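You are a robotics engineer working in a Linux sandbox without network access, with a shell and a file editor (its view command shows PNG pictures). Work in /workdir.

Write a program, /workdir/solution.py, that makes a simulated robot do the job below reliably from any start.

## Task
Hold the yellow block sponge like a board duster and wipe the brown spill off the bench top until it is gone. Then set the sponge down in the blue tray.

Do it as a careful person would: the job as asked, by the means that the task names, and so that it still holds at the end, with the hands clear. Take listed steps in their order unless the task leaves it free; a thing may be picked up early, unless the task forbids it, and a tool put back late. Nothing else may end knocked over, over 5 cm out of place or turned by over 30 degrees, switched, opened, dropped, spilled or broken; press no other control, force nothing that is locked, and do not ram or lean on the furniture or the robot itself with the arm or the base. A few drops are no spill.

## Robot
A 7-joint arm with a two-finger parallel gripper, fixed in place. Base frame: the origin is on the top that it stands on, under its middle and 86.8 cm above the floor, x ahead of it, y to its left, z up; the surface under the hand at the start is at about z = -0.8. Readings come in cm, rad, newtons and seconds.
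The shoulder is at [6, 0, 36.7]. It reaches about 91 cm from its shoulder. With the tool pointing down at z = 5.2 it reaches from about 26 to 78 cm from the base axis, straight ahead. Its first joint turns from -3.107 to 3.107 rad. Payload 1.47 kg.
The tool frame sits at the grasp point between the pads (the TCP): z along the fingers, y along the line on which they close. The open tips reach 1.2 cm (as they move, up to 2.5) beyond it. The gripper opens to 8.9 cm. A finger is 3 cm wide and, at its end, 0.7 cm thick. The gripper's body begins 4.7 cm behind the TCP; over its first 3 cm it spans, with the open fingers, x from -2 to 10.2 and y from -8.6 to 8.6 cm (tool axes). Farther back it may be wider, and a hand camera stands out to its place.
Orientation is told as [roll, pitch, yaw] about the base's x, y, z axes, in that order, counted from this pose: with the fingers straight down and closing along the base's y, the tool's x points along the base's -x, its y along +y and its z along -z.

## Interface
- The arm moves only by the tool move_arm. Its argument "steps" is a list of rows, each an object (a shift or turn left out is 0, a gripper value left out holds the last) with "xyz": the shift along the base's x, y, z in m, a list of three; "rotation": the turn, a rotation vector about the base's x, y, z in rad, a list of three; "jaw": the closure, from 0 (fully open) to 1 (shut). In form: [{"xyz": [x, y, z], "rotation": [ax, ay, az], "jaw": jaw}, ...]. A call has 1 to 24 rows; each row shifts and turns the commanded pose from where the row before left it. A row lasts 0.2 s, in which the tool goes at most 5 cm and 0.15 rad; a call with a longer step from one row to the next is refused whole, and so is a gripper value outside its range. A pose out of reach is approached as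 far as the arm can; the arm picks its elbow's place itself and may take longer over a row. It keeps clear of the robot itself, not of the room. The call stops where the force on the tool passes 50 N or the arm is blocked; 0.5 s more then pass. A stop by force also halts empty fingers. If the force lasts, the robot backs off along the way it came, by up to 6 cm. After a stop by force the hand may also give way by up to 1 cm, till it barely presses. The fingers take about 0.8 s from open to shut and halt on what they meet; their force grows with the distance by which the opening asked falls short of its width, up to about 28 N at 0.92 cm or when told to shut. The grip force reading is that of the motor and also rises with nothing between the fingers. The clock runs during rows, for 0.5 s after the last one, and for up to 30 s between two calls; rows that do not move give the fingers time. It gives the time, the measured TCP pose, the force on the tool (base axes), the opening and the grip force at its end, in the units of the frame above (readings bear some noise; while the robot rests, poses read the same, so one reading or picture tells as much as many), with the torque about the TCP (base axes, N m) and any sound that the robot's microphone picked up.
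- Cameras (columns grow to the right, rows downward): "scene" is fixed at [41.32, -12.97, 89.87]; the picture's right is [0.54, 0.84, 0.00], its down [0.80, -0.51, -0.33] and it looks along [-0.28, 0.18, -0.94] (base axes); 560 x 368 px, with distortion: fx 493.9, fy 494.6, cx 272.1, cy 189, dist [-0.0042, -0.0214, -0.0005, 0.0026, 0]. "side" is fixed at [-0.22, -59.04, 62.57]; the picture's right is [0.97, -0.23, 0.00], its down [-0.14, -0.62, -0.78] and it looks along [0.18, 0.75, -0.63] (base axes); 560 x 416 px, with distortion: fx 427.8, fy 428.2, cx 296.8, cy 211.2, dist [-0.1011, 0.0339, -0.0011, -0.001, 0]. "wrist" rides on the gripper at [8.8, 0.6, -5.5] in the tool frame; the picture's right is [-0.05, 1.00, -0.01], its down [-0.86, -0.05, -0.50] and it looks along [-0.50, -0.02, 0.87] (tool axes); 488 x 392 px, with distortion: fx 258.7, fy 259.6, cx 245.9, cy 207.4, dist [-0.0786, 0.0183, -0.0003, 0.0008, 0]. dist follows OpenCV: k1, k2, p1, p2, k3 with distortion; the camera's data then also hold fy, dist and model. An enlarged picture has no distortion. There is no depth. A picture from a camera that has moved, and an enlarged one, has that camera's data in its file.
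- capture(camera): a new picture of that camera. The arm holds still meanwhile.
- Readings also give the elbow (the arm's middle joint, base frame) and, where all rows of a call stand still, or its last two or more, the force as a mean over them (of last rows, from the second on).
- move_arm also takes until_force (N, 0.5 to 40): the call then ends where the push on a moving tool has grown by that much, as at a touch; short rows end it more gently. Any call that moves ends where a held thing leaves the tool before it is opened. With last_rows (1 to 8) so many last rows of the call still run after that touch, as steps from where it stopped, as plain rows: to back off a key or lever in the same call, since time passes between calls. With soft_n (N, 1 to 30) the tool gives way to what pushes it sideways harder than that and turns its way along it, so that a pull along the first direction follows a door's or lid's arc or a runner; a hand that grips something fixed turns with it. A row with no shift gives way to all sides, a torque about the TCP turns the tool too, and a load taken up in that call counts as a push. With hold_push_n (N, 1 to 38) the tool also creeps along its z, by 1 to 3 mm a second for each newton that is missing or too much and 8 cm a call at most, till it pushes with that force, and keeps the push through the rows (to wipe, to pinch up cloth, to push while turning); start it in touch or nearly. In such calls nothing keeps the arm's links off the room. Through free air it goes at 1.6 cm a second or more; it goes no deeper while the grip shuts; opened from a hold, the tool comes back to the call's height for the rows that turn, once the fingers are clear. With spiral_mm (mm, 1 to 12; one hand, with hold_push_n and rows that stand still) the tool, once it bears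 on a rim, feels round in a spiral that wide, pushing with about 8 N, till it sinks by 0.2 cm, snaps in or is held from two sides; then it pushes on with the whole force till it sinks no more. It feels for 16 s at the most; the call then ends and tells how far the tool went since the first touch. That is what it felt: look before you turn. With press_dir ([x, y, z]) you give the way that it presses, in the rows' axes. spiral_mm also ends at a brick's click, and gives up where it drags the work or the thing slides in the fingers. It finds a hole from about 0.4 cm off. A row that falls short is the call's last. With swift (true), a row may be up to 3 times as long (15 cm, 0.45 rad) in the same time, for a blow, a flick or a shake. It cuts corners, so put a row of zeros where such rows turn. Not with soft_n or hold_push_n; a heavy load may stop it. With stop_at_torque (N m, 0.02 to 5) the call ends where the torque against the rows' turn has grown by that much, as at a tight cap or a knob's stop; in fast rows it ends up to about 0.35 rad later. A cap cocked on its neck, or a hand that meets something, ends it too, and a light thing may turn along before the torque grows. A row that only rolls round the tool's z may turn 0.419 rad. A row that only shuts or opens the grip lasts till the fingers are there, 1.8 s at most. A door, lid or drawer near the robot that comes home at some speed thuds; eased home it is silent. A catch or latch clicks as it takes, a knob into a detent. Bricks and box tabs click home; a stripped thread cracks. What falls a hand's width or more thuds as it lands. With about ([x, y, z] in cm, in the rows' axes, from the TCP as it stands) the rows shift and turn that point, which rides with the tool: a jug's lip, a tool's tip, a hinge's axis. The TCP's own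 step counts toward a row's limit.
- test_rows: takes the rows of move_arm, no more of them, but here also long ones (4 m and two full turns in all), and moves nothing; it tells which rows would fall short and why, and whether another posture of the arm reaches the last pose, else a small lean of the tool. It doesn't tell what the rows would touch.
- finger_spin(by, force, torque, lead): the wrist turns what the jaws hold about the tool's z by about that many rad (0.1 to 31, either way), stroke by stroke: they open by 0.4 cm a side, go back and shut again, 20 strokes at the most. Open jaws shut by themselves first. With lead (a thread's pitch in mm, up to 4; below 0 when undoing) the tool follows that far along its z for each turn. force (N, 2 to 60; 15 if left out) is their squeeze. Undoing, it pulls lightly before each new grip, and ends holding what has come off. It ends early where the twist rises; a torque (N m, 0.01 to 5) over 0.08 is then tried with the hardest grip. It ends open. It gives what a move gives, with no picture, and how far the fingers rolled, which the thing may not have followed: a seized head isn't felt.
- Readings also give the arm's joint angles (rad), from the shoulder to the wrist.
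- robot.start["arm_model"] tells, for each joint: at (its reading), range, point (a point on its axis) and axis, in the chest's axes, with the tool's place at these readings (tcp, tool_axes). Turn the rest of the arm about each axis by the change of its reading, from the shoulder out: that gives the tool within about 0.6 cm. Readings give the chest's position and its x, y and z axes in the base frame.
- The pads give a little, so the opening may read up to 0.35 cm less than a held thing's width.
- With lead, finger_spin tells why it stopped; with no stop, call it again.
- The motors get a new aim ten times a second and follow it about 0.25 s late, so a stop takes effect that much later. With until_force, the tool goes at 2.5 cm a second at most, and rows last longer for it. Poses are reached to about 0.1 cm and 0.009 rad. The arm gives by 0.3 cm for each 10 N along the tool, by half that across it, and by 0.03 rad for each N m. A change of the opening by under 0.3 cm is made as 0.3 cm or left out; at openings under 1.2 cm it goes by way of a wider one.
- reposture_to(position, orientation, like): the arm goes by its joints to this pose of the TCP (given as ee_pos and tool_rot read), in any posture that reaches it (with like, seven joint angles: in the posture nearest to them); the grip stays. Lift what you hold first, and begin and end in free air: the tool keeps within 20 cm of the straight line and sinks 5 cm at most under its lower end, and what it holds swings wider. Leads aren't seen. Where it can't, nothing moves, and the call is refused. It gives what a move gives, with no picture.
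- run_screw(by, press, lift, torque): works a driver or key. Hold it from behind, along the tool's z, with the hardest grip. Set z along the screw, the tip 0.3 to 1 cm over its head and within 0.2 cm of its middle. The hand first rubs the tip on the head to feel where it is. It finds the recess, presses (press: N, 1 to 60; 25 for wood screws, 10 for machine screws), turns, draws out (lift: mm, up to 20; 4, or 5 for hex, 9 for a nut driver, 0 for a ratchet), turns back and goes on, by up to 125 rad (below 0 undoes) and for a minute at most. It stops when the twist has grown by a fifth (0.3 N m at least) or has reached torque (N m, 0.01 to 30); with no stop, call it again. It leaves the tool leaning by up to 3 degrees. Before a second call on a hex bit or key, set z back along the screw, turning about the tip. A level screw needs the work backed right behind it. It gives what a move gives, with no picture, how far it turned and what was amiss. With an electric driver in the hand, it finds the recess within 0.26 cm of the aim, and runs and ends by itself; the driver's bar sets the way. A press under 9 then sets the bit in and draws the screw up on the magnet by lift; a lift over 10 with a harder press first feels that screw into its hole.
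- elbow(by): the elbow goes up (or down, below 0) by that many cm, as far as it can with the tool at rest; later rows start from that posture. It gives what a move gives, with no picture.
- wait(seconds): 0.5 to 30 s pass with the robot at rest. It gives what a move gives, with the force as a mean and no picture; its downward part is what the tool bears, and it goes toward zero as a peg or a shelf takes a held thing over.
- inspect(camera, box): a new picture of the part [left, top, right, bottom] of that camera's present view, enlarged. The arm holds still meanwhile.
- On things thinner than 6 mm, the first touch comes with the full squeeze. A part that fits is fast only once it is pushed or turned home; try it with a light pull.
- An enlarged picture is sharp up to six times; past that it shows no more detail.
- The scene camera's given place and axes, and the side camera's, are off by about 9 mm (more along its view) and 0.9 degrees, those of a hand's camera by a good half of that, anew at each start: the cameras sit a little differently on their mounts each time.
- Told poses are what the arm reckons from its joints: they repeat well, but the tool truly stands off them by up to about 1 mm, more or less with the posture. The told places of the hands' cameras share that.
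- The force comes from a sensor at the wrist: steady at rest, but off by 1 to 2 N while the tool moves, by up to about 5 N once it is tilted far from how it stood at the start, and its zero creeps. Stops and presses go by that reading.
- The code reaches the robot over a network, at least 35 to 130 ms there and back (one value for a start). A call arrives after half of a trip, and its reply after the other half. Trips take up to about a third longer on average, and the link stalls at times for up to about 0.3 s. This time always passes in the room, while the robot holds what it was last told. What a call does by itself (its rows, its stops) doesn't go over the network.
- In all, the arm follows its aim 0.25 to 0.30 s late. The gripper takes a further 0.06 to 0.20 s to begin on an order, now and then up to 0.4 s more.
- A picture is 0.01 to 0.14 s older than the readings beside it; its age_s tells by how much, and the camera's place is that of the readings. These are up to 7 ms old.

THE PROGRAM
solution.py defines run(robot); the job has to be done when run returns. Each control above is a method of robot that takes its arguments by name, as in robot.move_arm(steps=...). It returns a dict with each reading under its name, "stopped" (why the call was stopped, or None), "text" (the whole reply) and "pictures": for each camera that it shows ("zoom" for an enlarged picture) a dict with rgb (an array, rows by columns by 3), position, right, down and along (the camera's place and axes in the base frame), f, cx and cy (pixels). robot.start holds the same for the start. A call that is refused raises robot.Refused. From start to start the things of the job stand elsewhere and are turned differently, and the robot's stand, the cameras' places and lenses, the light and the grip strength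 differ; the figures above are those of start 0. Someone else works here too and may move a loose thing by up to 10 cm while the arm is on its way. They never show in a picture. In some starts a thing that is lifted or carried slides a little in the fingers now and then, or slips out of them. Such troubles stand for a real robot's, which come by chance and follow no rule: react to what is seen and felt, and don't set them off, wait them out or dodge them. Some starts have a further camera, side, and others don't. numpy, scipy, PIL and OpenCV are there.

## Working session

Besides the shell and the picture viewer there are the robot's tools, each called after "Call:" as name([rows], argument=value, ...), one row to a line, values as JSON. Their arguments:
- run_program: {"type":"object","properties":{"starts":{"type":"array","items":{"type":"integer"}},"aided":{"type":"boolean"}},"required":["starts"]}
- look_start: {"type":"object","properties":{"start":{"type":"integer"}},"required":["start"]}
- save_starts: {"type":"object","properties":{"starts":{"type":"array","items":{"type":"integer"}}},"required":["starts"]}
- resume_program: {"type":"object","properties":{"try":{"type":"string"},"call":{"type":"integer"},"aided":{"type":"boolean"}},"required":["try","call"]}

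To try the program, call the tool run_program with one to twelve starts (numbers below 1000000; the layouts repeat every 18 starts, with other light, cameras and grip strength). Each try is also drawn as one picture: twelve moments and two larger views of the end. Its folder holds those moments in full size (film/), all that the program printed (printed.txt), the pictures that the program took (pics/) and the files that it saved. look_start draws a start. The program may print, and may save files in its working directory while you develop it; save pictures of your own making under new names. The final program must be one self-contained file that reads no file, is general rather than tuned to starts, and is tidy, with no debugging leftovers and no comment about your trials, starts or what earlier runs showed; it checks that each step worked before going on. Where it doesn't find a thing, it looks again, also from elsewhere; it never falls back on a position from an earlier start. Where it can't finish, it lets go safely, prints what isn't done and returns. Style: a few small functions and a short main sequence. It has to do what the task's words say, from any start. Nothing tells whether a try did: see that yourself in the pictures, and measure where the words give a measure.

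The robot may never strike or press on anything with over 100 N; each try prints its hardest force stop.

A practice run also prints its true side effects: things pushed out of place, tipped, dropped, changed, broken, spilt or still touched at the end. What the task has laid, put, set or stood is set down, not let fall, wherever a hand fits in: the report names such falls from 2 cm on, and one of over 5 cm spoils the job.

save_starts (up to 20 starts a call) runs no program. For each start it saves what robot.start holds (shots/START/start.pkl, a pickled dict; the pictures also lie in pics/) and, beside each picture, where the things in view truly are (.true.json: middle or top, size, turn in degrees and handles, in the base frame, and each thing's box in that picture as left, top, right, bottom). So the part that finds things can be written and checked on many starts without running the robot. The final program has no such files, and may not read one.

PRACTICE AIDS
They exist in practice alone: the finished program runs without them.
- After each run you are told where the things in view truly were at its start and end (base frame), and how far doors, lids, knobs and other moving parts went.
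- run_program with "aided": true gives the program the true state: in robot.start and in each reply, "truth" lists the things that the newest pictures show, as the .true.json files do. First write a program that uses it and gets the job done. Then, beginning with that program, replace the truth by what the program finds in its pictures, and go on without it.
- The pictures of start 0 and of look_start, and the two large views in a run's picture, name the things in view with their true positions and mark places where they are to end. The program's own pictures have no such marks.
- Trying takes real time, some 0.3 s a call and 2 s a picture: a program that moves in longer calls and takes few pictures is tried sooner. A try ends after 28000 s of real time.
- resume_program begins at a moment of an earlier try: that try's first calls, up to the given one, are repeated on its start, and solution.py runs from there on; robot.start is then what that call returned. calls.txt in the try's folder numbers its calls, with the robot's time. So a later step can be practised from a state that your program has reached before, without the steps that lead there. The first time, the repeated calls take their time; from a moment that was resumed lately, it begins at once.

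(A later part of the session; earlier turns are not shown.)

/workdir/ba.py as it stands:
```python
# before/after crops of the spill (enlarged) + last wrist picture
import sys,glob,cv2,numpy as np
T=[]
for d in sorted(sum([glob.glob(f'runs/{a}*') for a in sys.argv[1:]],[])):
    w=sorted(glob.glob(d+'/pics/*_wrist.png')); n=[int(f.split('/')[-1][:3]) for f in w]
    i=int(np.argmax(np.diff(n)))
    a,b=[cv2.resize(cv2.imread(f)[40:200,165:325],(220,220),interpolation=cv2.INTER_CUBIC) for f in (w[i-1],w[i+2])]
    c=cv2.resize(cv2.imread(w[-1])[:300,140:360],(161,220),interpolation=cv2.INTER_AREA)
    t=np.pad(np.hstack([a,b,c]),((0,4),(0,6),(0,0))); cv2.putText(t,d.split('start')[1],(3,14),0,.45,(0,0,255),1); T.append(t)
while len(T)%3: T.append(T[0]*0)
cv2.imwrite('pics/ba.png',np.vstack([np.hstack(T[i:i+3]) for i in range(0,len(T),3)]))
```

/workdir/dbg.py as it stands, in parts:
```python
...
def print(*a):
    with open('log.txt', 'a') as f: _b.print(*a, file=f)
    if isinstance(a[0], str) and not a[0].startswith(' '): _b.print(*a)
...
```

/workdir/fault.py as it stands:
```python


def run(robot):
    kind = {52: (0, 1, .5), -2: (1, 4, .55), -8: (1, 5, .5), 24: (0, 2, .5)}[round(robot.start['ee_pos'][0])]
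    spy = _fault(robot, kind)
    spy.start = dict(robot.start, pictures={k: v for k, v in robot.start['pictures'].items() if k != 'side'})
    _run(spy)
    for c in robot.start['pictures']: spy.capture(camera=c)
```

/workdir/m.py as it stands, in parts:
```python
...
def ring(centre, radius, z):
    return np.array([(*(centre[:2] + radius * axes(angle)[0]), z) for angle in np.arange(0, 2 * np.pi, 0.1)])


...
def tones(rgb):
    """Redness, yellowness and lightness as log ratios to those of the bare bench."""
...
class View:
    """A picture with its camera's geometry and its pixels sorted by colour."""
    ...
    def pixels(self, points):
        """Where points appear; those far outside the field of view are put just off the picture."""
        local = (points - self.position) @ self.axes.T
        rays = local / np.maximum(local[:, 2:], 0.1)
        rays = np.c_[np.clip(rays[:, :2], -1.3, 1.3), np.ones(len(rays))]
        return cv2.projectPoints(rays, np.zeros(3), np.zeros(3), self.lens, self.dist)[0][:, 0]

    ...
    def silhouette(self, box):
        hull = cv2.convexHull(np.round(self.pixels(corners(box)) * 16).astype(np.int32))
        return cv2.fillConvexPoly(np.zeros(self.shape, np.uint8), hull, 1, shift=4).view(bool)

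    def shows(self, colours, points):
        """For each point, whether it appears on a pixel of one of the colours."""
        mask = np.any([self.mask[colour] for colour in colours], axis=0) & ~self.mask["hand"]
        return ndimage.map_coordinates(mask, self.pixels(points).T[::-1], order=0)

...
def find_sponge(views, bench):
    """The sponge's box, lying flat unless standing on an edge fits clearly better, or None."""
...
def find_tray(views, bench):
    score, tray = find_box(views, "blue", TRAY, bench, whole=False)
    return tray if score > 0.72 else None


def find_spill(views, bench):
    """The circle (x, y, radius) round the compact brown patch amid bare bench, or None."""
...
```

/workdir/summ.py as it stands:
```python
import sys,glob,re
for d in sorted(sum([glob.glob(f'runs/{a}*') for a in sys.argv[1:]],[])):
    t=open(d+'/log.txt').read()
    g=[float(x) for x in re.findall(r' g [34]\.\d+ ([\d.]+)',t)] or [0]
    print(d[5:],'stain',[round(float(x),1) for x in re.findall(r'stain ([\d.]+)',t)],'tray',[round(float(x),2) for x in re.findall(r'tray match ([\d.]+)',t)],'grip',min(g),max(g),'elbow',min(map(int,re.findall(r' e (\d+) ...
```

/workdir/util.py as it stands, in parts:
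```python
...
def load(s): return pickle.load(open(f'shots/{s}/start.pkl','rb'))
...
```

View /workdir/pics/ba.png

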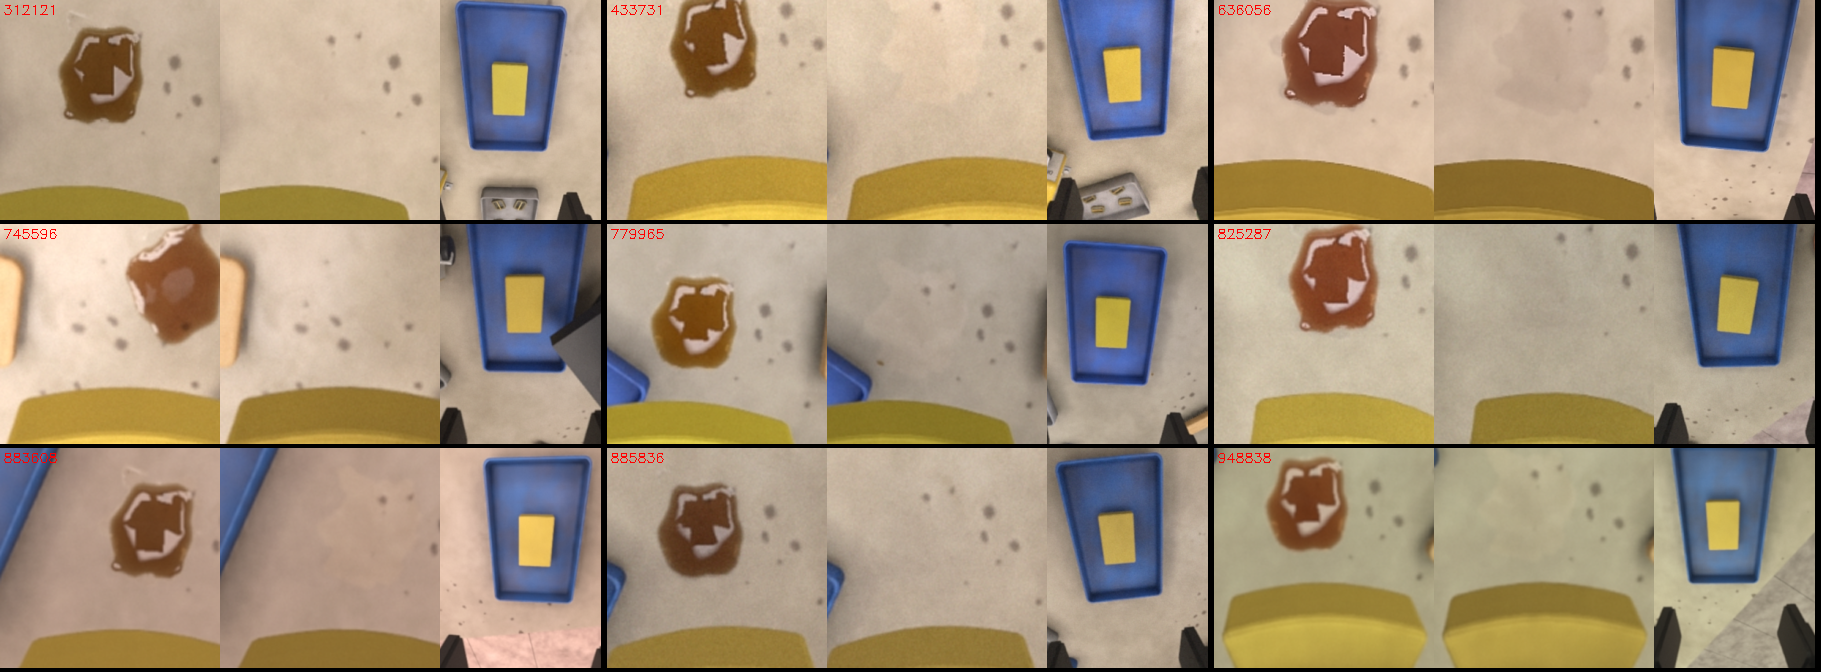

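View /workdir/runs/020_start636056/film.png

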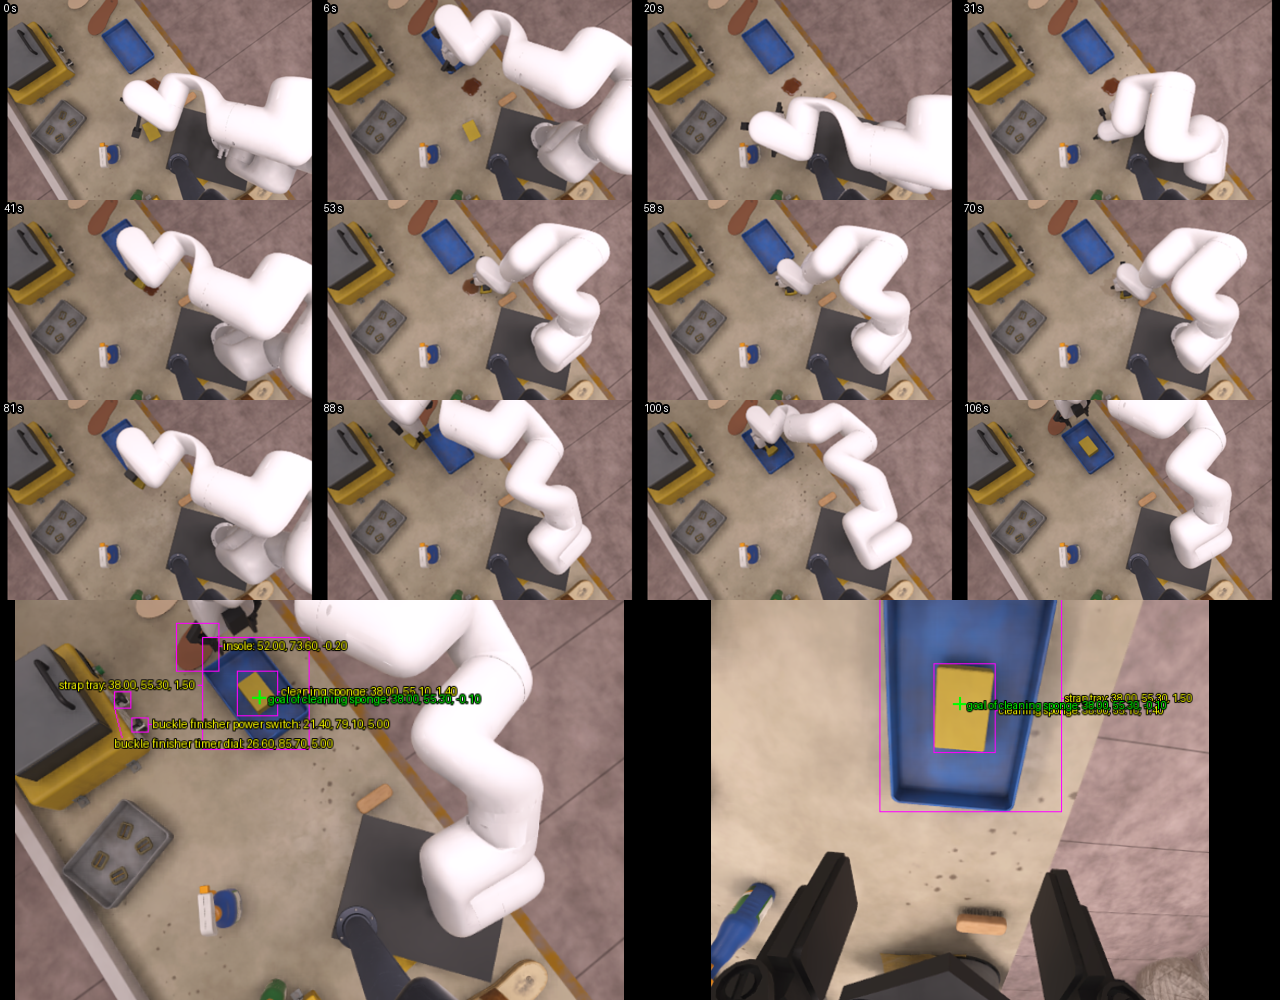

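Call:
run_program(starts=[45009,560080,926165,304590,776371,71978,195837,144358,449387])

```text
start 45009: the program ran to its end; ended at 106 s after 70 calls; force stops 0; side effects: none; picture: runs/021_start45009/film.png
truly, at the start (base frame, cm): cleaning sponge middle [8.3, 32.7, 1.2]; blue strap tray top [35.9, 59.2, 0.0], turned -86.0 degrees; suede brush middle [23.6, 24.3, 1.3], turned 144.0 degrees; strap tray middle [35.9, 59.2, 1.6], turned -86.0 degrees
truly, at the end (base frame, cm): cleaning sponge middle [35.8, 59.2, 1.6]; blue strap tray top [35.9, 59.2, 0.0], turned -86.0 degrees; buckle finisher power switch middle [39.6, 73.6, 5.1], turned to -0.0 degrees (shut 0.0, open 90.0); strap tray middle [35.9, 59.2, 1.6], turned -86.0 degrees; buckle finisher lid middle [38.7, 91.2, 17.4], turned to -0.0 degrees (shut 0.0, open 100.0); cleaner spray trigger middle [2.7, 50.6, 17.7], turned to -0.0 degrees (shut 0.0, open 20.0); cleaner spray middle [2.2, 53.6, 10.9], turned 98.0 degrees; dull buckle middle [10.1, 69.9, 0.5], turned 141.0 degrees; dull buckle middle [12.4, 75.5, 0.5], turned 178.0 degrees; insole middle [67.6, 59.7, -0.1], turned 139.0 degrees; dull buckle tray middle [7.1, 74.4, 1.6], turned 158.0 degrees
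truly, parts that move: cleaner spray trigger turns from 0 (shut) to 20 (open) degrees: -0 at the start, -0 to -0 on the way, -0 at the end; proofer spray trigger turns from 0 (shut) to 20 (open) degrees: -0 at the start, -0 to -0 on the way, -0 at the end; blow station valve button slides from 0 (shut) to 5 (open) mm: -0 at the start, -0 to -0 on the way, -0 at the end; buckle finisher power switch turns from 0 (shut) to 90 (open) degrees: -0 at the start, -0 to -0 on the way, -0 at the end; buckle finisher lid turns from 0 (shut) to 100 (open) degrees: -0 at the start, -0 to -0 on the way, -0 at the end; buckle finisher timer dial turns from 0 (shut) to 180 (open) degrees: -0 at the start, -0 to -0 on the way, -0 at the end; buckle finisher start button slides from 0 (shut) to 5 (open) mm: -0 at the start, -0 to -0 on the way, -0 at the end
Done: the spill is gone. The sponge lies in the tray.

start 560080: the program ran to its end; ended at 115 s after 72 calls; force stops 0; side effects: none; picture: runs/021_start560080/film.png
truly, at the start (base frame, cm): cleaning sponge middle [11.2, 33.3, 0.5]; blue strap tray top [47.2, 53.1, -0.6], turned -165.0 degrees; suede brush middle [25.6, 19.8, 0.7], turned 102.0 degrees
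truly, at the end (base frame, cm): cleaning sponge middle [46.7, 53.0, 0.9]; blue strap tray top [47.2, 53.1, -0.6], turned -165.0 degrees; strap tray middle [47.2, 53.1, 1.0], turned -165.0 degrees; buckle finisher power switch middle [42.5, 74.1, 4.5], turned to -0.0 degrees (shut 0.0, open 90.0); buckle finisher timer dial middle [49.1, 79.3, 4.5], turned to -0.0 degrees (shut 0.0, open 180.0); insole middle [70.6, 61.7, -0.7], turned 127.0 degrees; buckle finisher lid middle [41.6, 91.8, 16.8], turned to -0.0 degrees (shut 0.0, open 100.0)
truly, parts that move: cleaner spray trigger turns from 0 (shut) to 20 (open) degrees: -0 at the start, -0 to -0 on the way, -0 at the end; proofer spray trigger turns from 0 (shut) to 20 (open) degrees: -0 at the start, -0 to -0 on the way, -0 at the end; blow station valve button slides from 0 (shut) to 5 (open) mm: -0 at the start, -0 to -0 on the way, -0 at the end; buckle finisher power switch turns from 0 (shut) to 90 (open) degrees: -0 at the start, -0 to -0 on the way, -0 at the end; buckle finisher timer dial turns from 0 (shut) to 180 (open) degrees: -0 at the start, -0 to -0 on the way, -0 at the end; buckle finisher lid turns from 0 (shut) to 100 (open) degrees: -0 at the start, -0 to -0 on the way, -0 at the end; buckle finisher start button slides from 0 (shut) to 5 (open) mm: -0 at the start, -0 to -0 on the way, -0 at the end
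Done: the spill is gone. The sponge lies in the tray.

start 926165: the program ran to its end; ended at 109 s after 73 calls; force stops 0; side effects: none; picture: runs/021_start926165/film.png
truly, at the start (base frame, cm): cleaning sponge middle [0.8, 34.4, 0.8]; blue strap tray top [28.0, 60.7, -0.3], turned 50.0 degrees; cleaner spray trigger middle [-19.7, 47.3, 17.3], turned to -0.0 degrees (shut 0.0, open 20.0); proofer spray trigger middle [-26.3, 43.0, 17.3], turned to -0.0 degrees (shut 0.0, open 20.0); cleaner spray middle [-19.9, 50.4, 10.5], turned 94.0 degrees; proofer spray middle [-29.0, 44.4, 10.5], turned 153.0 degrees; blow station valve button middle [-32.3, 25.5, 5.3], slid to -0.0 (shut 0.0, open 0.5); polishing cloth middle [-5.6, 7.7, -0.6], its own corners [[8.5, 10.3, -0.6], [-7.6, 21.6, -0.5], [-19.1, 5.4, -0.6], [-3.0, -5.9, -0.6]], 100% lying open; suede brush middle [19.9, 26.5, 1.0], turned 168.0 degrees; dull buckle middle [-8.0, 71.1, 0.1], turned 150.0 degrees
truly, at the end (base frame, cm): cleaning sponge middle [27.9, 60.6, 1.2]; blue strap tray top [28.0, 60.7, -0.3], turned 50.0 degrees; strap tray middle [28.0, 60.7, 1.3], turned 50.0 degrees; buckle finisher power switch middle [24.0, 80.2, 4.8], turned to -0.0 degrees (shut 0.0, open 90.0); buckle finisher timer dial middle [29.6, 86.6, 4.8], turned to -0.0 degrees (shut 0.0, open 180.0); buckle finisher lid middle [19.9, 97.4, 17.1], turned to -0.0 degrees (shut 0.0, open 100.0); dull buckle middle [1.0, 69.8, 0.1], turned 155.0 degrees; insole middle [55.2, 73.2, -0.4], turned -173.0 degrees; dull buckle middle [1.8, 75.7, 0.1], turned -168.0 degrees; buckle finisher start button middle [36.1, 95.2, 3.1], slid to -0.0 (shut 0.0, open 0.5); dull buckle tray middle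 [-3.1, 73.4, 1.3], turned 172.0 degrees; suede brush middle [19.9, 26.5, 1.0], turned 168.0 degrees
truly, parts that move: cleaner spray trigger turns from 0 (shut) to 20 (open) degrees: -0 at the start, -0 to -0 on the way, -0 at the end; proofer spray trigger turns from 0 (shut) to 20 (open) degrees: -0 at the start, -0 to -0 on the way, -0 at the end; blow station valve button slides from 0 (shut) to 5 (open) mm: -0 at the start, -0 to -0 on the way, -0 at the end; buckle finisher power switch turns from 0 (shut) to 90 (open) degrees: -0 at the start, -0 to -0 on the way, -0 at the end; buckle finisher timer dial turns from 0 (shut) to 180 (open) degrees: -0 at the start, -0 to -0 on the way, -0 at the end; buckle finisher lid turns from 0 (shut) to 100 (open) degrees: -0 at the start, -0 to -0 on the way, -0 at the end; buckle finisher start button slides from 0 (shut) to 5 (open) mm: -0 at the start, -0 to -0 on the way, -0 at the end
Done: the spill is gone. The sponge lies in the tray.

start 304590: the program ran to its end; ended at 108 s after 72 calls; force stops 0; side effects: none; picture: runs/021_start304590/film.png
truly, at the start (base frame, cm): cleaning sponge middle [2.7, 34.9, 0.5]; blue strap tray top [45.1, 49.8, -0.6], turned 44.0 degrees; suede brush middle [22.4, 16.4, 0.7], turned 140.0 degrees; strap tray middle [45.1, 49.8, 1.0], turned 44.0 degrees; cleaner spray trigger middle [-14.9, 51.6, 17.0], turned to -0.0 degrees (shut 0.0, open 20.0); proofer spray trigger middle [-22.6, 34.2, 17.0], turned to -0.0 degrees (shut 0.0, open 20.0); polishing cloth middle [-4.3, 8.3, -0.9], its own corners [[9.9, 10.7, -0.9], [-6.0, 22.3, -0.8], [-17.8, 6.3, -0.9], [-1.9, -5.3, -0.9]], 100% lying open
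truly, at the end (base frame, cm): cleaning sponge middle [44.2, 49.4, 0.9]; blue strap tray top [45.1, 49.8, -0.6], turned 44.0 degrees; strap tray middle [45.1, 49.8, 1.0], turned 44.0 degrees; insole middle [56.8, 71.4, -0.7], turned 145.0 degrees; buckle finisher power switch middle [27.0, 80.2, 4.5], turned to -0.0 degrees (shut 0.0, open 90.0)
truly, parts that move: cleaner spray trigger turns from 0 (shut) to 20 (open) degrees: -0 at the start, -0 to -0 on the way, -0 at the end; proofer spray trigger turns from 0 (shut) to 20 (open) degrees: -0 at the start, -0 to -0 on the way, -0 at the end; blow station valve button slides from 0 (shut) to 5 (open) mm: -0 at the start, -0 to -0 on the way, -0 at the end; buckle finisher power switch turns from 0 (shut) to 90 (open) degrees: -0 at the start, -0 to -0 on the way, -0 at the end; buckle finisher timer dial turns from 0 (shut) to 180 (open) degrees: -0 at the start, -0 to -0 on the way, -0 at the end
Done: the spill is gone. The sponge lies in the tray.

start 776371: the program ran to its end; ended at 101 s after 75 calls; force stops 0; side effects: none; picture: runs/021_start776371/film.png
truly, at the start (base frame, cm): cleaning sponge middle [5.0, 28.2, 1.1]; blue strap tray top [51.0, 39.5, 0.0], turned -160.0 degrees; cleaner spray trigger middle [0.0, 49.2, 17.6], turned to -0.0 degrees (shut 0.0, open 20.0); suede brush middle [23.1, 16.4, 1.3], turned 124.0 degrees; strap tray middle [51.0, 39.5, 1.6], turned -160.0 degrees; cleaner spray middle [-2.9, 48.5, 10.8], turned -166.0 degrees; buckle finisher power switch middle [31.5, 72.4, 5.1], turned to -0.0 degrees (shut 0.0, open 90.0); dull buckle middle [9.2, 67.9, 0.4], turned 141.0 degrees
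truly, at the end (base frame, cm): cleaning sponge middle [50.2, 39.1, 1.5]; blue strap tray top [51.0, 39.5, 0.0], turned -160.0 degrees; strap tray middle [51.0, 39.5, 1.6], turned -160.0 degrees; insole middle [61.0, 63.4, -0.1], turned 173.0 degrees
truly, parts that move: cleaner spray trigger turns from 0 (shut) to 20 (open) degrees: -0 at the start, -0 to -0 on the way, -0 at the end; buckle finisher power switch turns from 0 (shut) to 90 (open) degrees: -0 at the start, -0 to -0 on the way, -0 at the end; proofer spray trigger turns from 0 (shut) to 20 (open) degrees: -0 at the start, -0 to -0 on the way, -0 at the end; blow station valve button slides from 0 (shut) to 5 (open) mm: -0 at the start, -0 to -0 on the way, -0 at the end; buckle finisher timer dial turns from 0 (shut) to 180 (open) degrees: -0 at the start, -0 to -0 on the way, -0 at the end
Done: the spill is gone. The sponge lies in the tray.

start 71978: the program ran to its end; ended at 108 s after 72 calls; force stops 0; side effects: none; picture: runs/021_start71978/film.png
truly, at the start (base frame, cm): cleaning sponge middle [5.6, 31.5, 1.2]; blue strap tray top [48.8, 57.7, 0.1], turned -53.0 degrees; suede brush middle [25.8, 15.8, 1.4], turned 111.0 degrees; strap tray middle [48.8, 57.7, 1.7], turned -53.0 degrees
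truly, at the end (base frame, cm): cleaning sponge middle [48.9, 57.7, 1.6]; blue strap tray top [48.8, 57.7, 0.1], turned -53.0 degrees; strap tray middle [48.8, 57.7, 1.7], turned -53.0 degrees; insole middle [59.3, 69.3, 0.0], turned 123.0 degrees; buckle finisher power switch middle [29.5, 77.0, 5.2], turned to -0.0 degrees (shut 0.0, open 90.0); buckle finisher timer dial middle [35.1, 83.3, 5.2], turned to -0.0 degrees (shut 0.0, open 180.0); buckle finisher start button middle [41.8, 91.8, 3.5], slid to -0.0 (shut 0.0, open 0.5); insole middle [70.6, 82.0, 0.0], turned 92.0 degrees; buckle finisher lid middle [25.6, 94.3, 17.5], turned to -0.0 degrees (shut 0.0, open 100.0)
truly, parts that move: cleaner spray trigger turns from 0 (shut) to 20 (open) degrees: -0 at the start, -0 to -0 on the way, -0 at the end; proofer spray trigger turns from 0 (shut) to 20 (open) degrees: -0 at the start, -0 to -0 on the way, -0 at the end; blow station valve button slides from 0 (shut) to 5 (open) mm: -0 at the start, -0 to -0 on the way, -0 at the end; buckle finisher power switch turns from 0 (shut) to 90 (open) degrees: -0 at the start, -0 to -0 on the way, -0 at the end; buckle finisher timer dial turns from 0 (shut) to 180 (open) degrees: -0 at the start, -0 to -0 on the way, -0 at the end; buckle finisher lid turns from 0 (shut) to 100 (open) degrees: -0 at the start, -0 to -0 on the way, -0 at the end; buckle finisher start button slides from 0 (shut) to 5 (open) mm: -0 at the start, -0 to -0 on the way, -0 at the end
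Done: the spill is gone. The sponge lies in the tray.

start 195837: the program ran to its end; ended at 108 s after 70 calls; force stops 0; side effects: none; picture: runs/021_start195837/film.png
truly, at the start (base frame, cm): cleaning sponge middle [2.4, 29.3, 0.9]; blue strap tray top [50.0, 45.9, -0.2], turned 45.0 degrees; cleaner spray trigger middle [-3.8, 48.8, 17.4], turned to -0.0 degrees (shut 0.0, open 20.0); cleaner spray middle [-6.8, 48.0, 10.6], turned -166.0 degrees; suede brush middle [22.8, 13.7, 1.1], turned 138.0 degrees; dull buckle middle [7.6, 67.5, 0.2], turned 133.0 degrees; dull buckle middle [2.0, 65.2, 0.2], turned 96.0 degrees; strap tray middle [50.0, 45.9, 1.4], turned 45.0 degrees
truly, at the end (base frame, cm): cleaning sponge middle [49.8, 46.7, 1.3]; blue strap tray top [50.0, 45.9, -0.2], turned 45.0 degrees; strap tray middle [50.0, 45.9, 1.4], turned 45.0 degrees; insole middle [56.7, 67.3, -0.3], turned 153.0 degrees; buckle finisher power switch middle [25.8, 75.1, 4.9], turned to -0.0 degrees (shut 0.0, open 90.0)
truly, parts that move: cleaner spray trigger turns from 0 (shut) to 20 (open) degrees: -0 at the start, -0 to -0 on the way, -0 at the end; buckle finisher power switch turns from 0 (shut) to 90 (open) degrees: -0 at the start, -0 to -0 on the way, -0 at the end; proofer spray trigger turns from 0 (shut) to 20 (open) degrees: -0 at the start, -0 to -0 on the way, -0 at the end; blow station valve button slides from 0 (shut) to 5 (open) mm: -0 at the start, -0 to -0 on the way, -0 at the end; buckle finisher timer dial turns from 0 (shut) to 180 (open) degrees: -0 at the start, -0 to -0 on the way, -0 at the end; buckle finisher start button slides from 0 (shut) to 5 (open) mm: -0 at the start, -0 to -0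 on the way, -0 at the end; buckle finisher lid turns from 0 (shut) to 100 (open) degrees: -0 at the start, -0 to -0 on the way, -0 at the end
Done: the spill is gone. The sponge lies in the tray.

start 144358: the program ran to its end; ended at 110 s after 72 calls; force stops 0; side effects: none; picture: runs/021_start144358/film.png
truly, at the start (base frame, cm): cleaning sponge middle [7.7, 35.3, 0.8]; blue strap tray top [41.9, 58.3, -0.4], turned -125.0 degrees; suede brush middle [25.9, 18.9, 0.9], turned 139.0 degrees; strap tray middle [41.9, 58.3, 1.2], turned -125.0 degrees
truly, at the end (base frame, cm): cleaning sponge middle [41.3, 58.2, 1.2]; blue strap tray top [41.9, 58.4, -0.4], turned -125.0 degrees; strap tray middle [41.9, 58.4, 1.2], turned -125.0 degrees; buckle finisher power switch middle [31.8, 80.7, 4.7], turned to -0.0 degrees (shut 0.0, open 90.0); buckle finisher timer dial middle [37.5, 86.9, 4.7], turned to -0.0 degrees (shut 0.0, open 180.0); insole middle [62.4, 72.4, -0.5], turned 161.0 degrees; buckle finisher lid middle [28.1, 98.0, 17.0], turned to -0.0 degrees (shut 0.0, open 100.0)
truly, parts that move: cleaner spray trigger turns from 0 (shut) to 20 (open) degrees: -0 at the start, -0 to -0 on the way, -0 at the end; buckle finisher power switch turns from 0 (shut) to 90 (open) degrees: -0 at the start, -0 to -0 on the way, -0 at the end; proofer spray trigger turns from 0 (shut) to 20 (open) degrees: -0 at the start, -0 to -0 on the way, -0 at the end; blow station valve button slides from 0 (shut) to 5 (open) mm: -0 at the start, -0 to -0 on the way, -0 at the end; buckle finisher timer dial turns from 0 (shut) to 180 (open) degrees: -0 at the start, -0 to -0 on the way, -0 at the end; buckle finisher lid turns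 from 0 (shut) to 100 (open) degrees: -0 at the start, -0 to -0 on the way, -0 at the end; buckle finisher start button slides from 0 (shut) to 5 (open) mm: -0 at the start, -0 to -0 on the way, -0 at the end
Done: the spill is gone. The sponge lies in the tray.

start 449387: the program ran to its end; ended at 102 s after 71 calls; force stops 0; side effects: none; picture: runs/021_start449387/film.png
truly, at the start (base frame, cm): cleaning sponge middle [-0.9, 32.0, 1.1]; blue strap tray top [26.2, 62.4, 0.0], turned 70.0 degrees; suede brush middle [12.7, 28.4, 1.3], turned 133.0 degrees; strap tray middle [26.2, 62.4, 1.6], turned 70.0 degrees; buckle finisher power switch middle [21.9, 78.1, 5.1], turned to -0.0 degrees (shut 0.0, open 90.0); cleaner spray trigger middle [-17.6, 54.3, 17.6], turned to -0.0 degrees (shut 0.0, open 20.0); dull buckle middle [1.4, 72.2, 0.4], turned 138.0 degrees; dull buckle middle [-3.9, 69.4, 0.4], turned 101.0 degrees; buckle finisher timer dial middle [27.4, 84.4, 5.1], turned to -0.0 degrees (shut 0.0, open 180.0); dull buckle tray middle [-3.4, 74.7, 1.6], turned 118.0 degrees; cleaner spray middle [-20.2, 56.0, 10.8], turned 147.0 degrees
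truly, at the end (base frame, cm): cleaning sponge middle [26.3, 62.0, 1.5]; blue strap tray top [26.2, 62.4, 0.0], turned 70.0 degrees; strap tray middle [26.2, 62.4, 1.6], turned 70.0 degrees; buckle finisher power switch middle [21.9, 78.1, 5.1], turned to -0.0 degrees (shut 0.0, open 90.0); buckle finisher timer dial middle [27.4, 84.4, 5.1], turned to -0.0 degrees (shut 0.0, open 180.0); buckle finisher lid middle [17.7, 95.2, 17.4], turned to -0.0 degrees (shut 0.0, open 100.0); dull buckle middle [1.4, 72.2, 0.4], turned 138.0 degrees; insole middle [52.0, 69.8, -0.1], turned 120.0 degrees; buckle finisher start button middle [33.9, 93.1, 3.4], slid to -0.0 (shut 0.0, open 0.5); dull buckle middle [-3.9, 69.4, 0.4], turned 101.0 degrees; dull buckle tray middle [-3.4, 74.7, 1.6], turned 118.0 degrees; dull buckle middle [-2.9, 80.1, 0.4], turned 130.0 degrees
truly, parts that move: buckle finisher power switch turns from 0 (shut) to 90 (open) degrees: -0 at the start, -0 to -0 on the way, -0 at the end; cleaner spray trigger turns from 0 (shut) to 20 (open) degrees: -0 at the start, -0 to -0 on the way, -0 at the end; buckle finisher timer dial turns from 0 (shut) to 180 (open) degrees: -0 at the start, -0 to -0 on the way, -0 at the end; proofer spray trigger turns from 0 (shut) to 20 (open) degrees: -0 at the start, -0 to -0 on the way, -0 at the end; blow station valve button slides from 0 (shut) to 5 (open) mm: -0 at the start, -0 to -0 on the way, -0 at the end; buckle finisher lid turns from 0 (shut) to 100 (open) degrees: -0 at the start, -0 to -0 on the way, -0 at the end; buckle finisher start button slides from 0 (shut) to 5 (open) mm: -0 at the start, -0 to -0 on the way, -0 at the end
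Done: the spill is gone. The sponge lies in the tray.
```

```bash
cd /workdir && python ba.py 021; cmp solution.py runs/021_start449387/solution.py && echo same; grep -n -i 'debug\|open(\|truth\|pickle' solution.py; for d in runs/02[01]*; do ls $d/pics/000_side.png >/dev/null 2>&1 || echo no side $d; done; cat runs/02[01]*/printed.txt | sort | uniq -c
```

```text
same
     18 Done: the spill is gone. The sponge lies in the tray.
```

View /workdir/pics/ba.png

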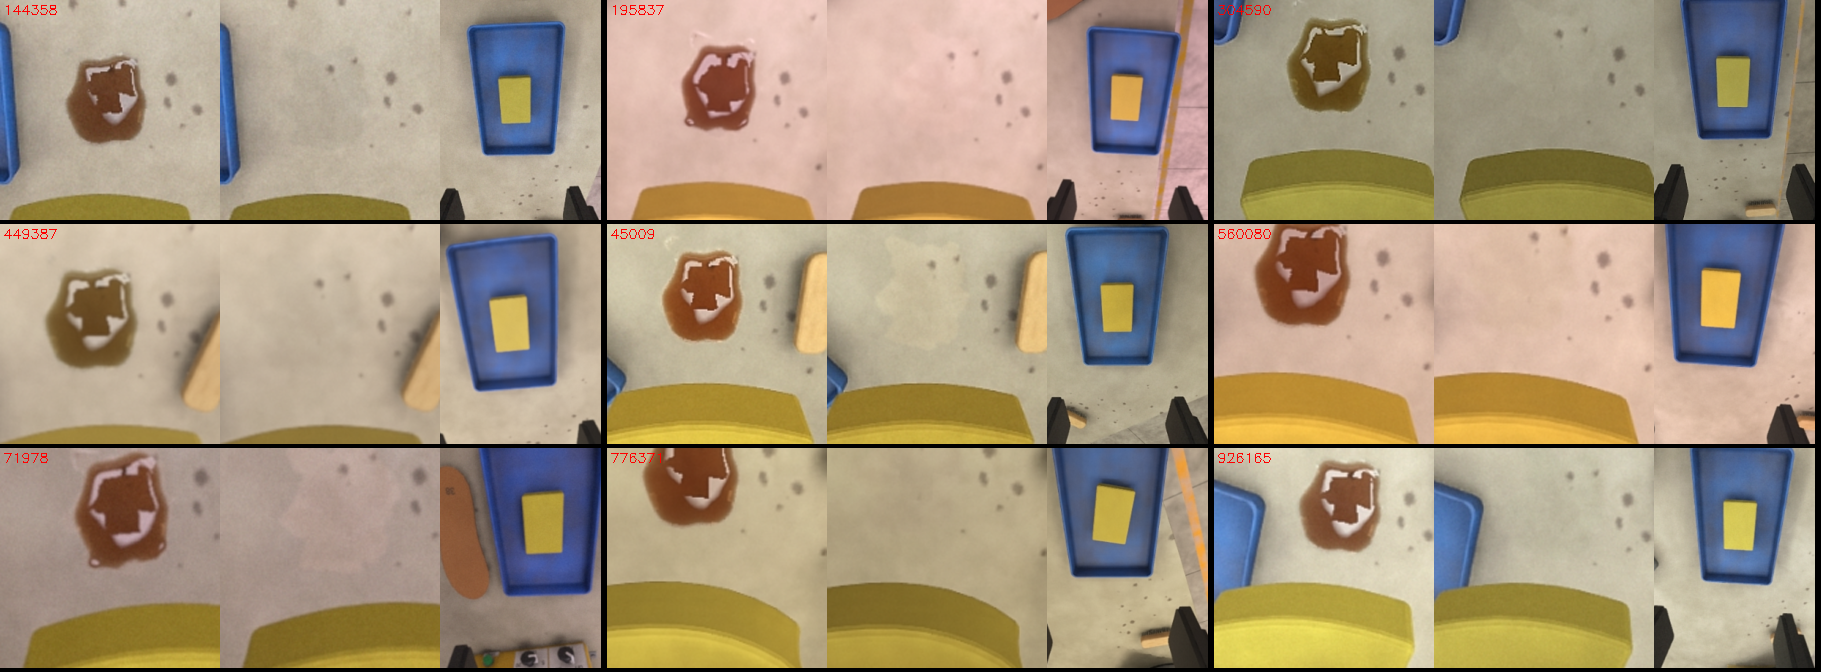

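```bash
cd /workdir && cp solution.py final_v3.py && cp solution.py m.py && cat > off6.py <<'E'
import glob,json,numpy as np,cv2,sys
from m import *
sp=json.load(open('spills.json'))
def view(f):
    p=json.load(open(f[:-4]+'.json')); p['rgb']=cv2.imread(f)[...,::-1].copy(); return View(p),tones(p['rgb'])
def at(v,t,pts):
    q=v.pixels(pts).T[::-1]; return np.array([ndimage.map_coordinates(l,q,order=0) for l in t])
rows=[]
for d in sorted(glob.glob('runs/02[0-9]*')+glob.glob('runs/010*')+glob.glob('runs/008*')+glob.glob('shots/*')):
    s=int(d.split('start')[-1].split('/')[-1]); c=np.array(sp[str(s%18)])
    w=sorted(glob.glob(d+'/pics/*_wrist.png'))
    for f in w[1:2]+[d+'/pics/000_side.png']:
        v,t=view(f); pts=np.vstack([ring(c,r,-.6) for r in (1,2,2.5,3,3.3)]); x=at(v,t,pts); k=x[0]+x[1]>.3
        if k.sum()<20: print('few',f); continue
        rows.append((*np.median(x[:,k],axis=1).round(2),round(v.shows(['brown'],pts).mean(),2),s,f[-9:-4],find_spill([v],0) is not None))
for r in sorted(rows)[:10]: print(*r)
print(len(rows),np.percentile([r[0] for r in rows],[0,10,50,90,100]),np.percentile([r[1] for r in rows],[0,10,50,90,100]),np.percentile([r[2] for r in rows],[0,10,50,90,100]),[r[4:6] for r in rows if not r[-1]])
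S=[];B=[]
for d in sorted(glob.glob('runs/02[0-9]*')+glob.glob('runs/010*')+glob.glob('runs/00[78]*')):
    v,t=view(sorted(glob.glob(d+'/pics/*_wrist.png'))[-1]); b=find_sponge([v],-.3); tr=find_tray([v],-.6)
    S.append(np.median(t[:,v.silhouette(b)],axis=1)); B.append(np.median(t[:,v.silhouette(tr)&~v.silhouette(b)],axis=1))
S=np.array(S); print('sponge',S.min(0).round(2),S.max(0).round(2),(S[:,0]/S[:,1]).max().round(2)); print('tray',np.min(B,0).round(2),np.max(B,0).round(2))
E
python off6.py
```

```text
0.21 0.44 -0.74 0.79 449387 wrist True
0.23 0.66 -0.63 0.73 304590 wrist True
0.26 0.16 -0.72 0.17 32 _side True
0.28 0.38 -0.76 0.6 883608 wrist True
0.28 0.55 -0.77 0.98 449387 _side True
0.29 0.65 -0.8 0.71 7001 wrist True
0.29 0.75 -0.95 0.95 29 _side True
0.3 0.27 -0.91 0.47 1017 wrist True
0.31 0.48 -0.63 0.55 17 _side True
0.31 0.59 -0.83 0.83 312121 wrist True
98 [0.20999999 0.317      0.41       0.54000002 0.62      ] [0.16       0.277      0.54000002 0.88299999 1.13999999] [-1.04999995 -0.96299999 -0.83999997 -0.71700001 -0.52999997] [(5054, '_side'), (776371, '_side')]
sponge [ 0.    0.5  -0.04] [0.08 0.81 0.2 ] 0.13
tray [-0.38 -0.62 -0.67] [-0.24 -0.42 -0.43]
```

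```bash
cd /workdir && (cat main.py dbg.py stage.py; echo "_staged = run"; cat fault.py; cat <<'E'
_dropped = run
def run(robot):
    (_staged if round(robot.start['ee_pos'][0]) == -2 else _dropped)(robot)
E
) > solution.py
```

```text
(no output)
```

Call:
run_program(starts=[1,2,3], aided=true)

```text
start 1: the program ran to its end; ended at 129 s after 92 calls; force stops 0; side effects: none; picture: runs/022_start1/film.png
truly, at the start (base frame, cm): cleaning sponge middle [19.9, 24.0, 0.9]; blue strap tray top [60.1, 17.6, -0.2], turned 118.0 degrees; strap tray middle [60.1, 17.6, 1.4], turned 118.0 degrees; suede brush middle [23.1, 3.6, 1.1], turned 66.0 degrees; insole middle [84.0, 15.4, -0.3], turned 133.0 degrees
truly, at the end (base frame, cm): cleaning sponge middle [60.2, 17.6, 1.3]; blue strap tray top [60.1, 17.6, -0.2], turned 118.0 degrees; strap tray middle [60.1, 17.6, 1.4], turned 118.0 degrees; buckle finisher power switch middle [68.2, 41.6, 4.9], turned to -0.0 degrees (shut 0.0, open 90.0); insole middle [84.0, 15.4, -0.3], turned 133.0 degrees; buckle finisher timer dial middle [76.5, 42.5, 4.9], turned to -0.0 degrees (shut 0.0, open 180.0); dull buckle middle [46.8, 48.0, 0.2], turned 138.0 degrees; dull buckle middle [41.5, 45.2, 0.2], turned 100.0 degrees; buckle finisher lid middle [76.9, 57.0, 17.2], turned to -0.0 degrees (shut 0.0, open 100.0)
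truly, parts that move: cleaner spray trigger turns from 0 (shut) to 20 (open) degrees: -0 at the start, -0 to -0 on the way, -0 at the end; buckle finisher power switch turns from 0 (shut) to 90 (open) degrees: -0 at the start, -0 to -0 on the way, -0 at the end; proofer spray trigger turns from 0 (shut) to 20 (open) degrees: -0 at the start, -0 to -0 on the way, -0 at the end; blow station valve button slides from 0 (shut) to 5 (open) mm: -0 at the start, -0 to -0 on the way, -0 at the end; buckle finisher timer dial turns from 0 (shut) to 180 (open) degrees: -0 at the start, -0 to -0 on the way, -0 at the end; buckle finisher lid turns from 0 (shut) to 100 (open) degrees: -0 at the start, -0 to -0 on the way, -0 at the end; buckle finisher start button slides from 0 (shut) to 5 (open) mm: -0 at the start, -0 to -0 on the way, -0 at the end
INJECT drop
Setback: the sponge slipped out of the fingers
Done: the spill is gone. The sponge lies in the tray.

start 2: the program ran to its end; ended at 92 s after 77 calls; force stops 0; side effects: sponge was laid on the spill, not wiped over it; picture: runs/022_start2/film.png
truly, at the start (base frame, cm): cleaning sponge middle [0.4, 31.7, 0.9]; blue strap tray top [28.8, 58.4, -0.2], turned 32.0 degrees; cleaner spray trigger middle [-8.2, 55.2, 17.4], turned to -0.0 degrees (shut 0.0, open 20.0); cleaner spray middle [-11.2, 55.9, 10.6], turned 168.0 degrees; proofer spray middle [-30.7, 43.5, 10.6], turned 91.0 degrees; dull buckle middle [-5.1, 67.5, 0.2], turned 142.0 degrees; suede brush middle [12.4, 18.5, 1.1], turned 146.0 degrees; dull buckle tray middle [-8.3, 71.9, 1.4], turned 159.0 degrees; dull buckle middle [-3.0, 73.1, 0.2], turned 179.0 degrees; dull buckle middle [-13.5, 70.7, 0.2], turned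 137.0 degrees; strap tray middle [28.8, 58.4, 1.4], turned 32.0 degrees; dull buckle middle [-11.4, 76.3, 0.2], turned 171.0 degrees; blow station valve button middle [-32.7, 22.8, 5.4], slid to -0.0 (shut 0.0, open 0.5)
truly, at the end (base frame, cm): cleaning sponge middle [26.7, 61.7, 1.3]; blue strap tray top [28.8, 58.4, -0.2], turned 32.0 degrees; buckle finisher power switch middle [23.4, 77.7, 4.9], turned to -0.0 degrees (shut 0.0, open 90.0); strap tray middle [28.8, 58.4, 1.4], turned 32.0 degrees; buckle finisher timer dial middle [29.0, 84.0, 4.9], turned to -0.0 degrees (shut 0.0, open 180.0); buckle finisher lid middle [19.3, 94.9, 17.2], turned to -0.0 degrees (shut 0.0, open 100.0); cleaner spray trigger middle [-8.2, 55.2, 17.4], turned to -0.0 degrees (shut 0.0, open 20.0); insole middle [52.7, 69.7, -0.3], turned 164.0 degrees; buckle finisher start button middle [35.5, 92.7, 3.2], slid to -0.0 (shut 0.0, open 0.5); dull buckle middle [-3.0, 73.1, 0.2], turned 179.0 degrees; dull buckle middle [-5.1, 67.5, 0.2], turned 142.0 degrees; cleaner spray middle [-11.2, 55.9, 10.6], turned 168.0 degrees
truly, parts that move: cleaner spray trigger turns from 0 (shut) to 20 (open) degrees: -0 at the start, -0 to -0 on the way, -0 at the end; blow station valve button slides from 0 (shut) to 5 (open) mm: -0 at the start, -0 to -0 on the way, -0 at the end; buckle finisher power switch turns from 0 (shut) to 90 (open) degrees: -0 at the start, -0 to -0 on the way, -0 at the end; buckle finisher timer dial turns from 0 (shut) to 180 (open) degrees: -0 at the start, -0 to -0 on the way, -0 at the end; buckle finisher lid turns from 0 (shut) to 100 (open) degrees: -0 at the start, -0 to -0 on the way, -0 at the end; buckle finisher start button slides from 0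 (shut) to 5 (open) mm: -0 at the start, -0 to -0 on the way, -0 at the end; proofer spray trigger turns from 0 (shut) to 20 (open) degrees: -0 at the start, -0 to -0 on the way, -0 at the end
STAGED wall 32
Setback: the sponge lies in the tray where the fingers cannot get round it
Setback: the sponge lies in the tray where the fingers cannot get round it
Setback: the sponge lies in the tray where the fingers cannot get round it
Setback: the sponge lies in the tray where the fingers cannot get round it
Setback: the sponge lies in the tray where the fingers cannot get round it
Setback: the sponge lies in the tray where the fingers cannot get round it
Setback: the sponge lies in the tray where the fingers cannot get round it
Setback: the sponge lies in the tray where the fingers cannot get round it
Not done: wiping up the spill and setting the sponge down in the tray.

start 3: the program ran to its end; ended at 154 s after 102 calls; force stops 0; side effects: none; picture: runs/022_start3/film.png
truly, at the start (base frame, cm): cleaning sponge middle [6.8, 30.8, 1.3]; blue strap tray top [39.8, 57.0, 0.2], turned 169.0 degrees; cleaner spray trigger middle [-3.5, 44.8, 17.8], turned to -0.0 degrees (shut 0.0, open 20.0); cleaner spray middle [-6.5, 43.9, 11.0], turned -165.0 degrees; proofer spray trigger middle [-25.7, 34.1, 17.8], turned to -0.0 degrees (shut 0.0, open 20.0); proofer spray middle [-27.3, 36.8, 11.0], turned 120.0 degrees; dull buckle middle [3.5, 66.3, 0.6], turned 80.0 degrees; dull buckle middle [9.4, 67.0, 0.6], turned 117.0 degrees; dull buckle tray middle [5.9, 71.1, 1.8], turned 97.0 degrees; dull buckle middle [2.4, 75.2, 0.6], turned 74.0 degrees; dull buckle middle [8.4, 75.9, 0.6], turned 108.0 degrees; blow station valve button middle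 [-26.2, 21.7, 5.8], slid to -0.0 (shut 0.0, open 0.5)
truly, at the end (base frame, cm): cleaning sponge middle [39.6, 57.0, 1.7]; blue strap tray top [39.8, 56.9, 0.2], turned 169.0 degrees; strap tray middle [39.8, 56.9, 1.8], turned 169.0 degrees; buckle finisher power switch middle [29.7, 76.9, 5.3], turned to -0.0 degrees (shut 0.0, open 90.0); buckle finisher timer dial middle [35.2, 83.2, 5.3], turned to -0.0 degrees (shut 0.0, open 180.0); insole middle [60.6, 70.7, 0.1], turned 122.0 degrees; buckle finisher lid middle [25.4, 94.0, 17.6], turned to -0.0 degrees (shut 0.0, open 100.0); dull buckle middle [9.4, 67.0, 0.6], turned 117.0 degrees; buckle finisher start button middle [41.6, 91.9, 3.6], slid to -0.0 (shut 0.0, open 0.5)
truly, parts that move: cleaner spray trigger turns from 0 (shut) to 20 (open) degrees: -0 at the start, -0 to -0 on the way, -0 at the end; proofer spray trigger turns from 0 (shut) to 20 (open) degrees: -0 at the start, -0 to -0 on the way, -0 at the end; blow station valve button slides from 0 (shut) to 5 (open) mm: -0 at the start, -0 to -0 on the way, -0 at the end; buckle finisher power switch turns from 0 (shut) to 90 (open) degrees: -0 at the start, -0 to -0 on the way, -0 at the end; buckle finisher timer dial turns from 0 (shut) to 180 (open) degrees: -0 at the start, -0 to -0 on the way, -0 at the end; buckle finisher lid turns from 0 (shut) to 100 (open) degrees: -0 at the start, -0 to -0 on the way, -0 at the end; buckle finisher start button slides from 0 (shut) to 5 (open) mm: -0 at the start, -0 to -0 on the way, -0 at the end
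INJECT drop
Setback: the sponge slipped out of the fingers
Done: the spill is gone. The sponge lies in the tray.
```

```bash
cd /workdir && cp final_v3.py solution.py && cmp solution.py runs/021_start449387/solution.py && echo restored; python summ.py 022 | cut -c1-200
```

```text
restored
022_start1 stain [60.9, 0.0] tray [0.98] grip 0.1 8.6 elbow 49 cover [] ['INJECT drop', 'Setback: the sponge slipped out of the fingers', 'Done: the spill is gone. The sponge lies in the tray.']
022_start2 stain [] tray [] grip 6.3 7.9 elbow 48 cover [] ['STAGED wall 32', 'Setback: the sponge lies in the tray where the fingers cannot get round it', 'Setback: the sponge lies in the tray where 
022_start3 stain [50.8, 0.0] tray [0.97] grip 0.0 9.0 elbow 45 cover [] ['INJECT drop', 'Setback: the sponge slipped out of the fingers', 'Done: the spill is gone. The sponge lies in the tray.']
```

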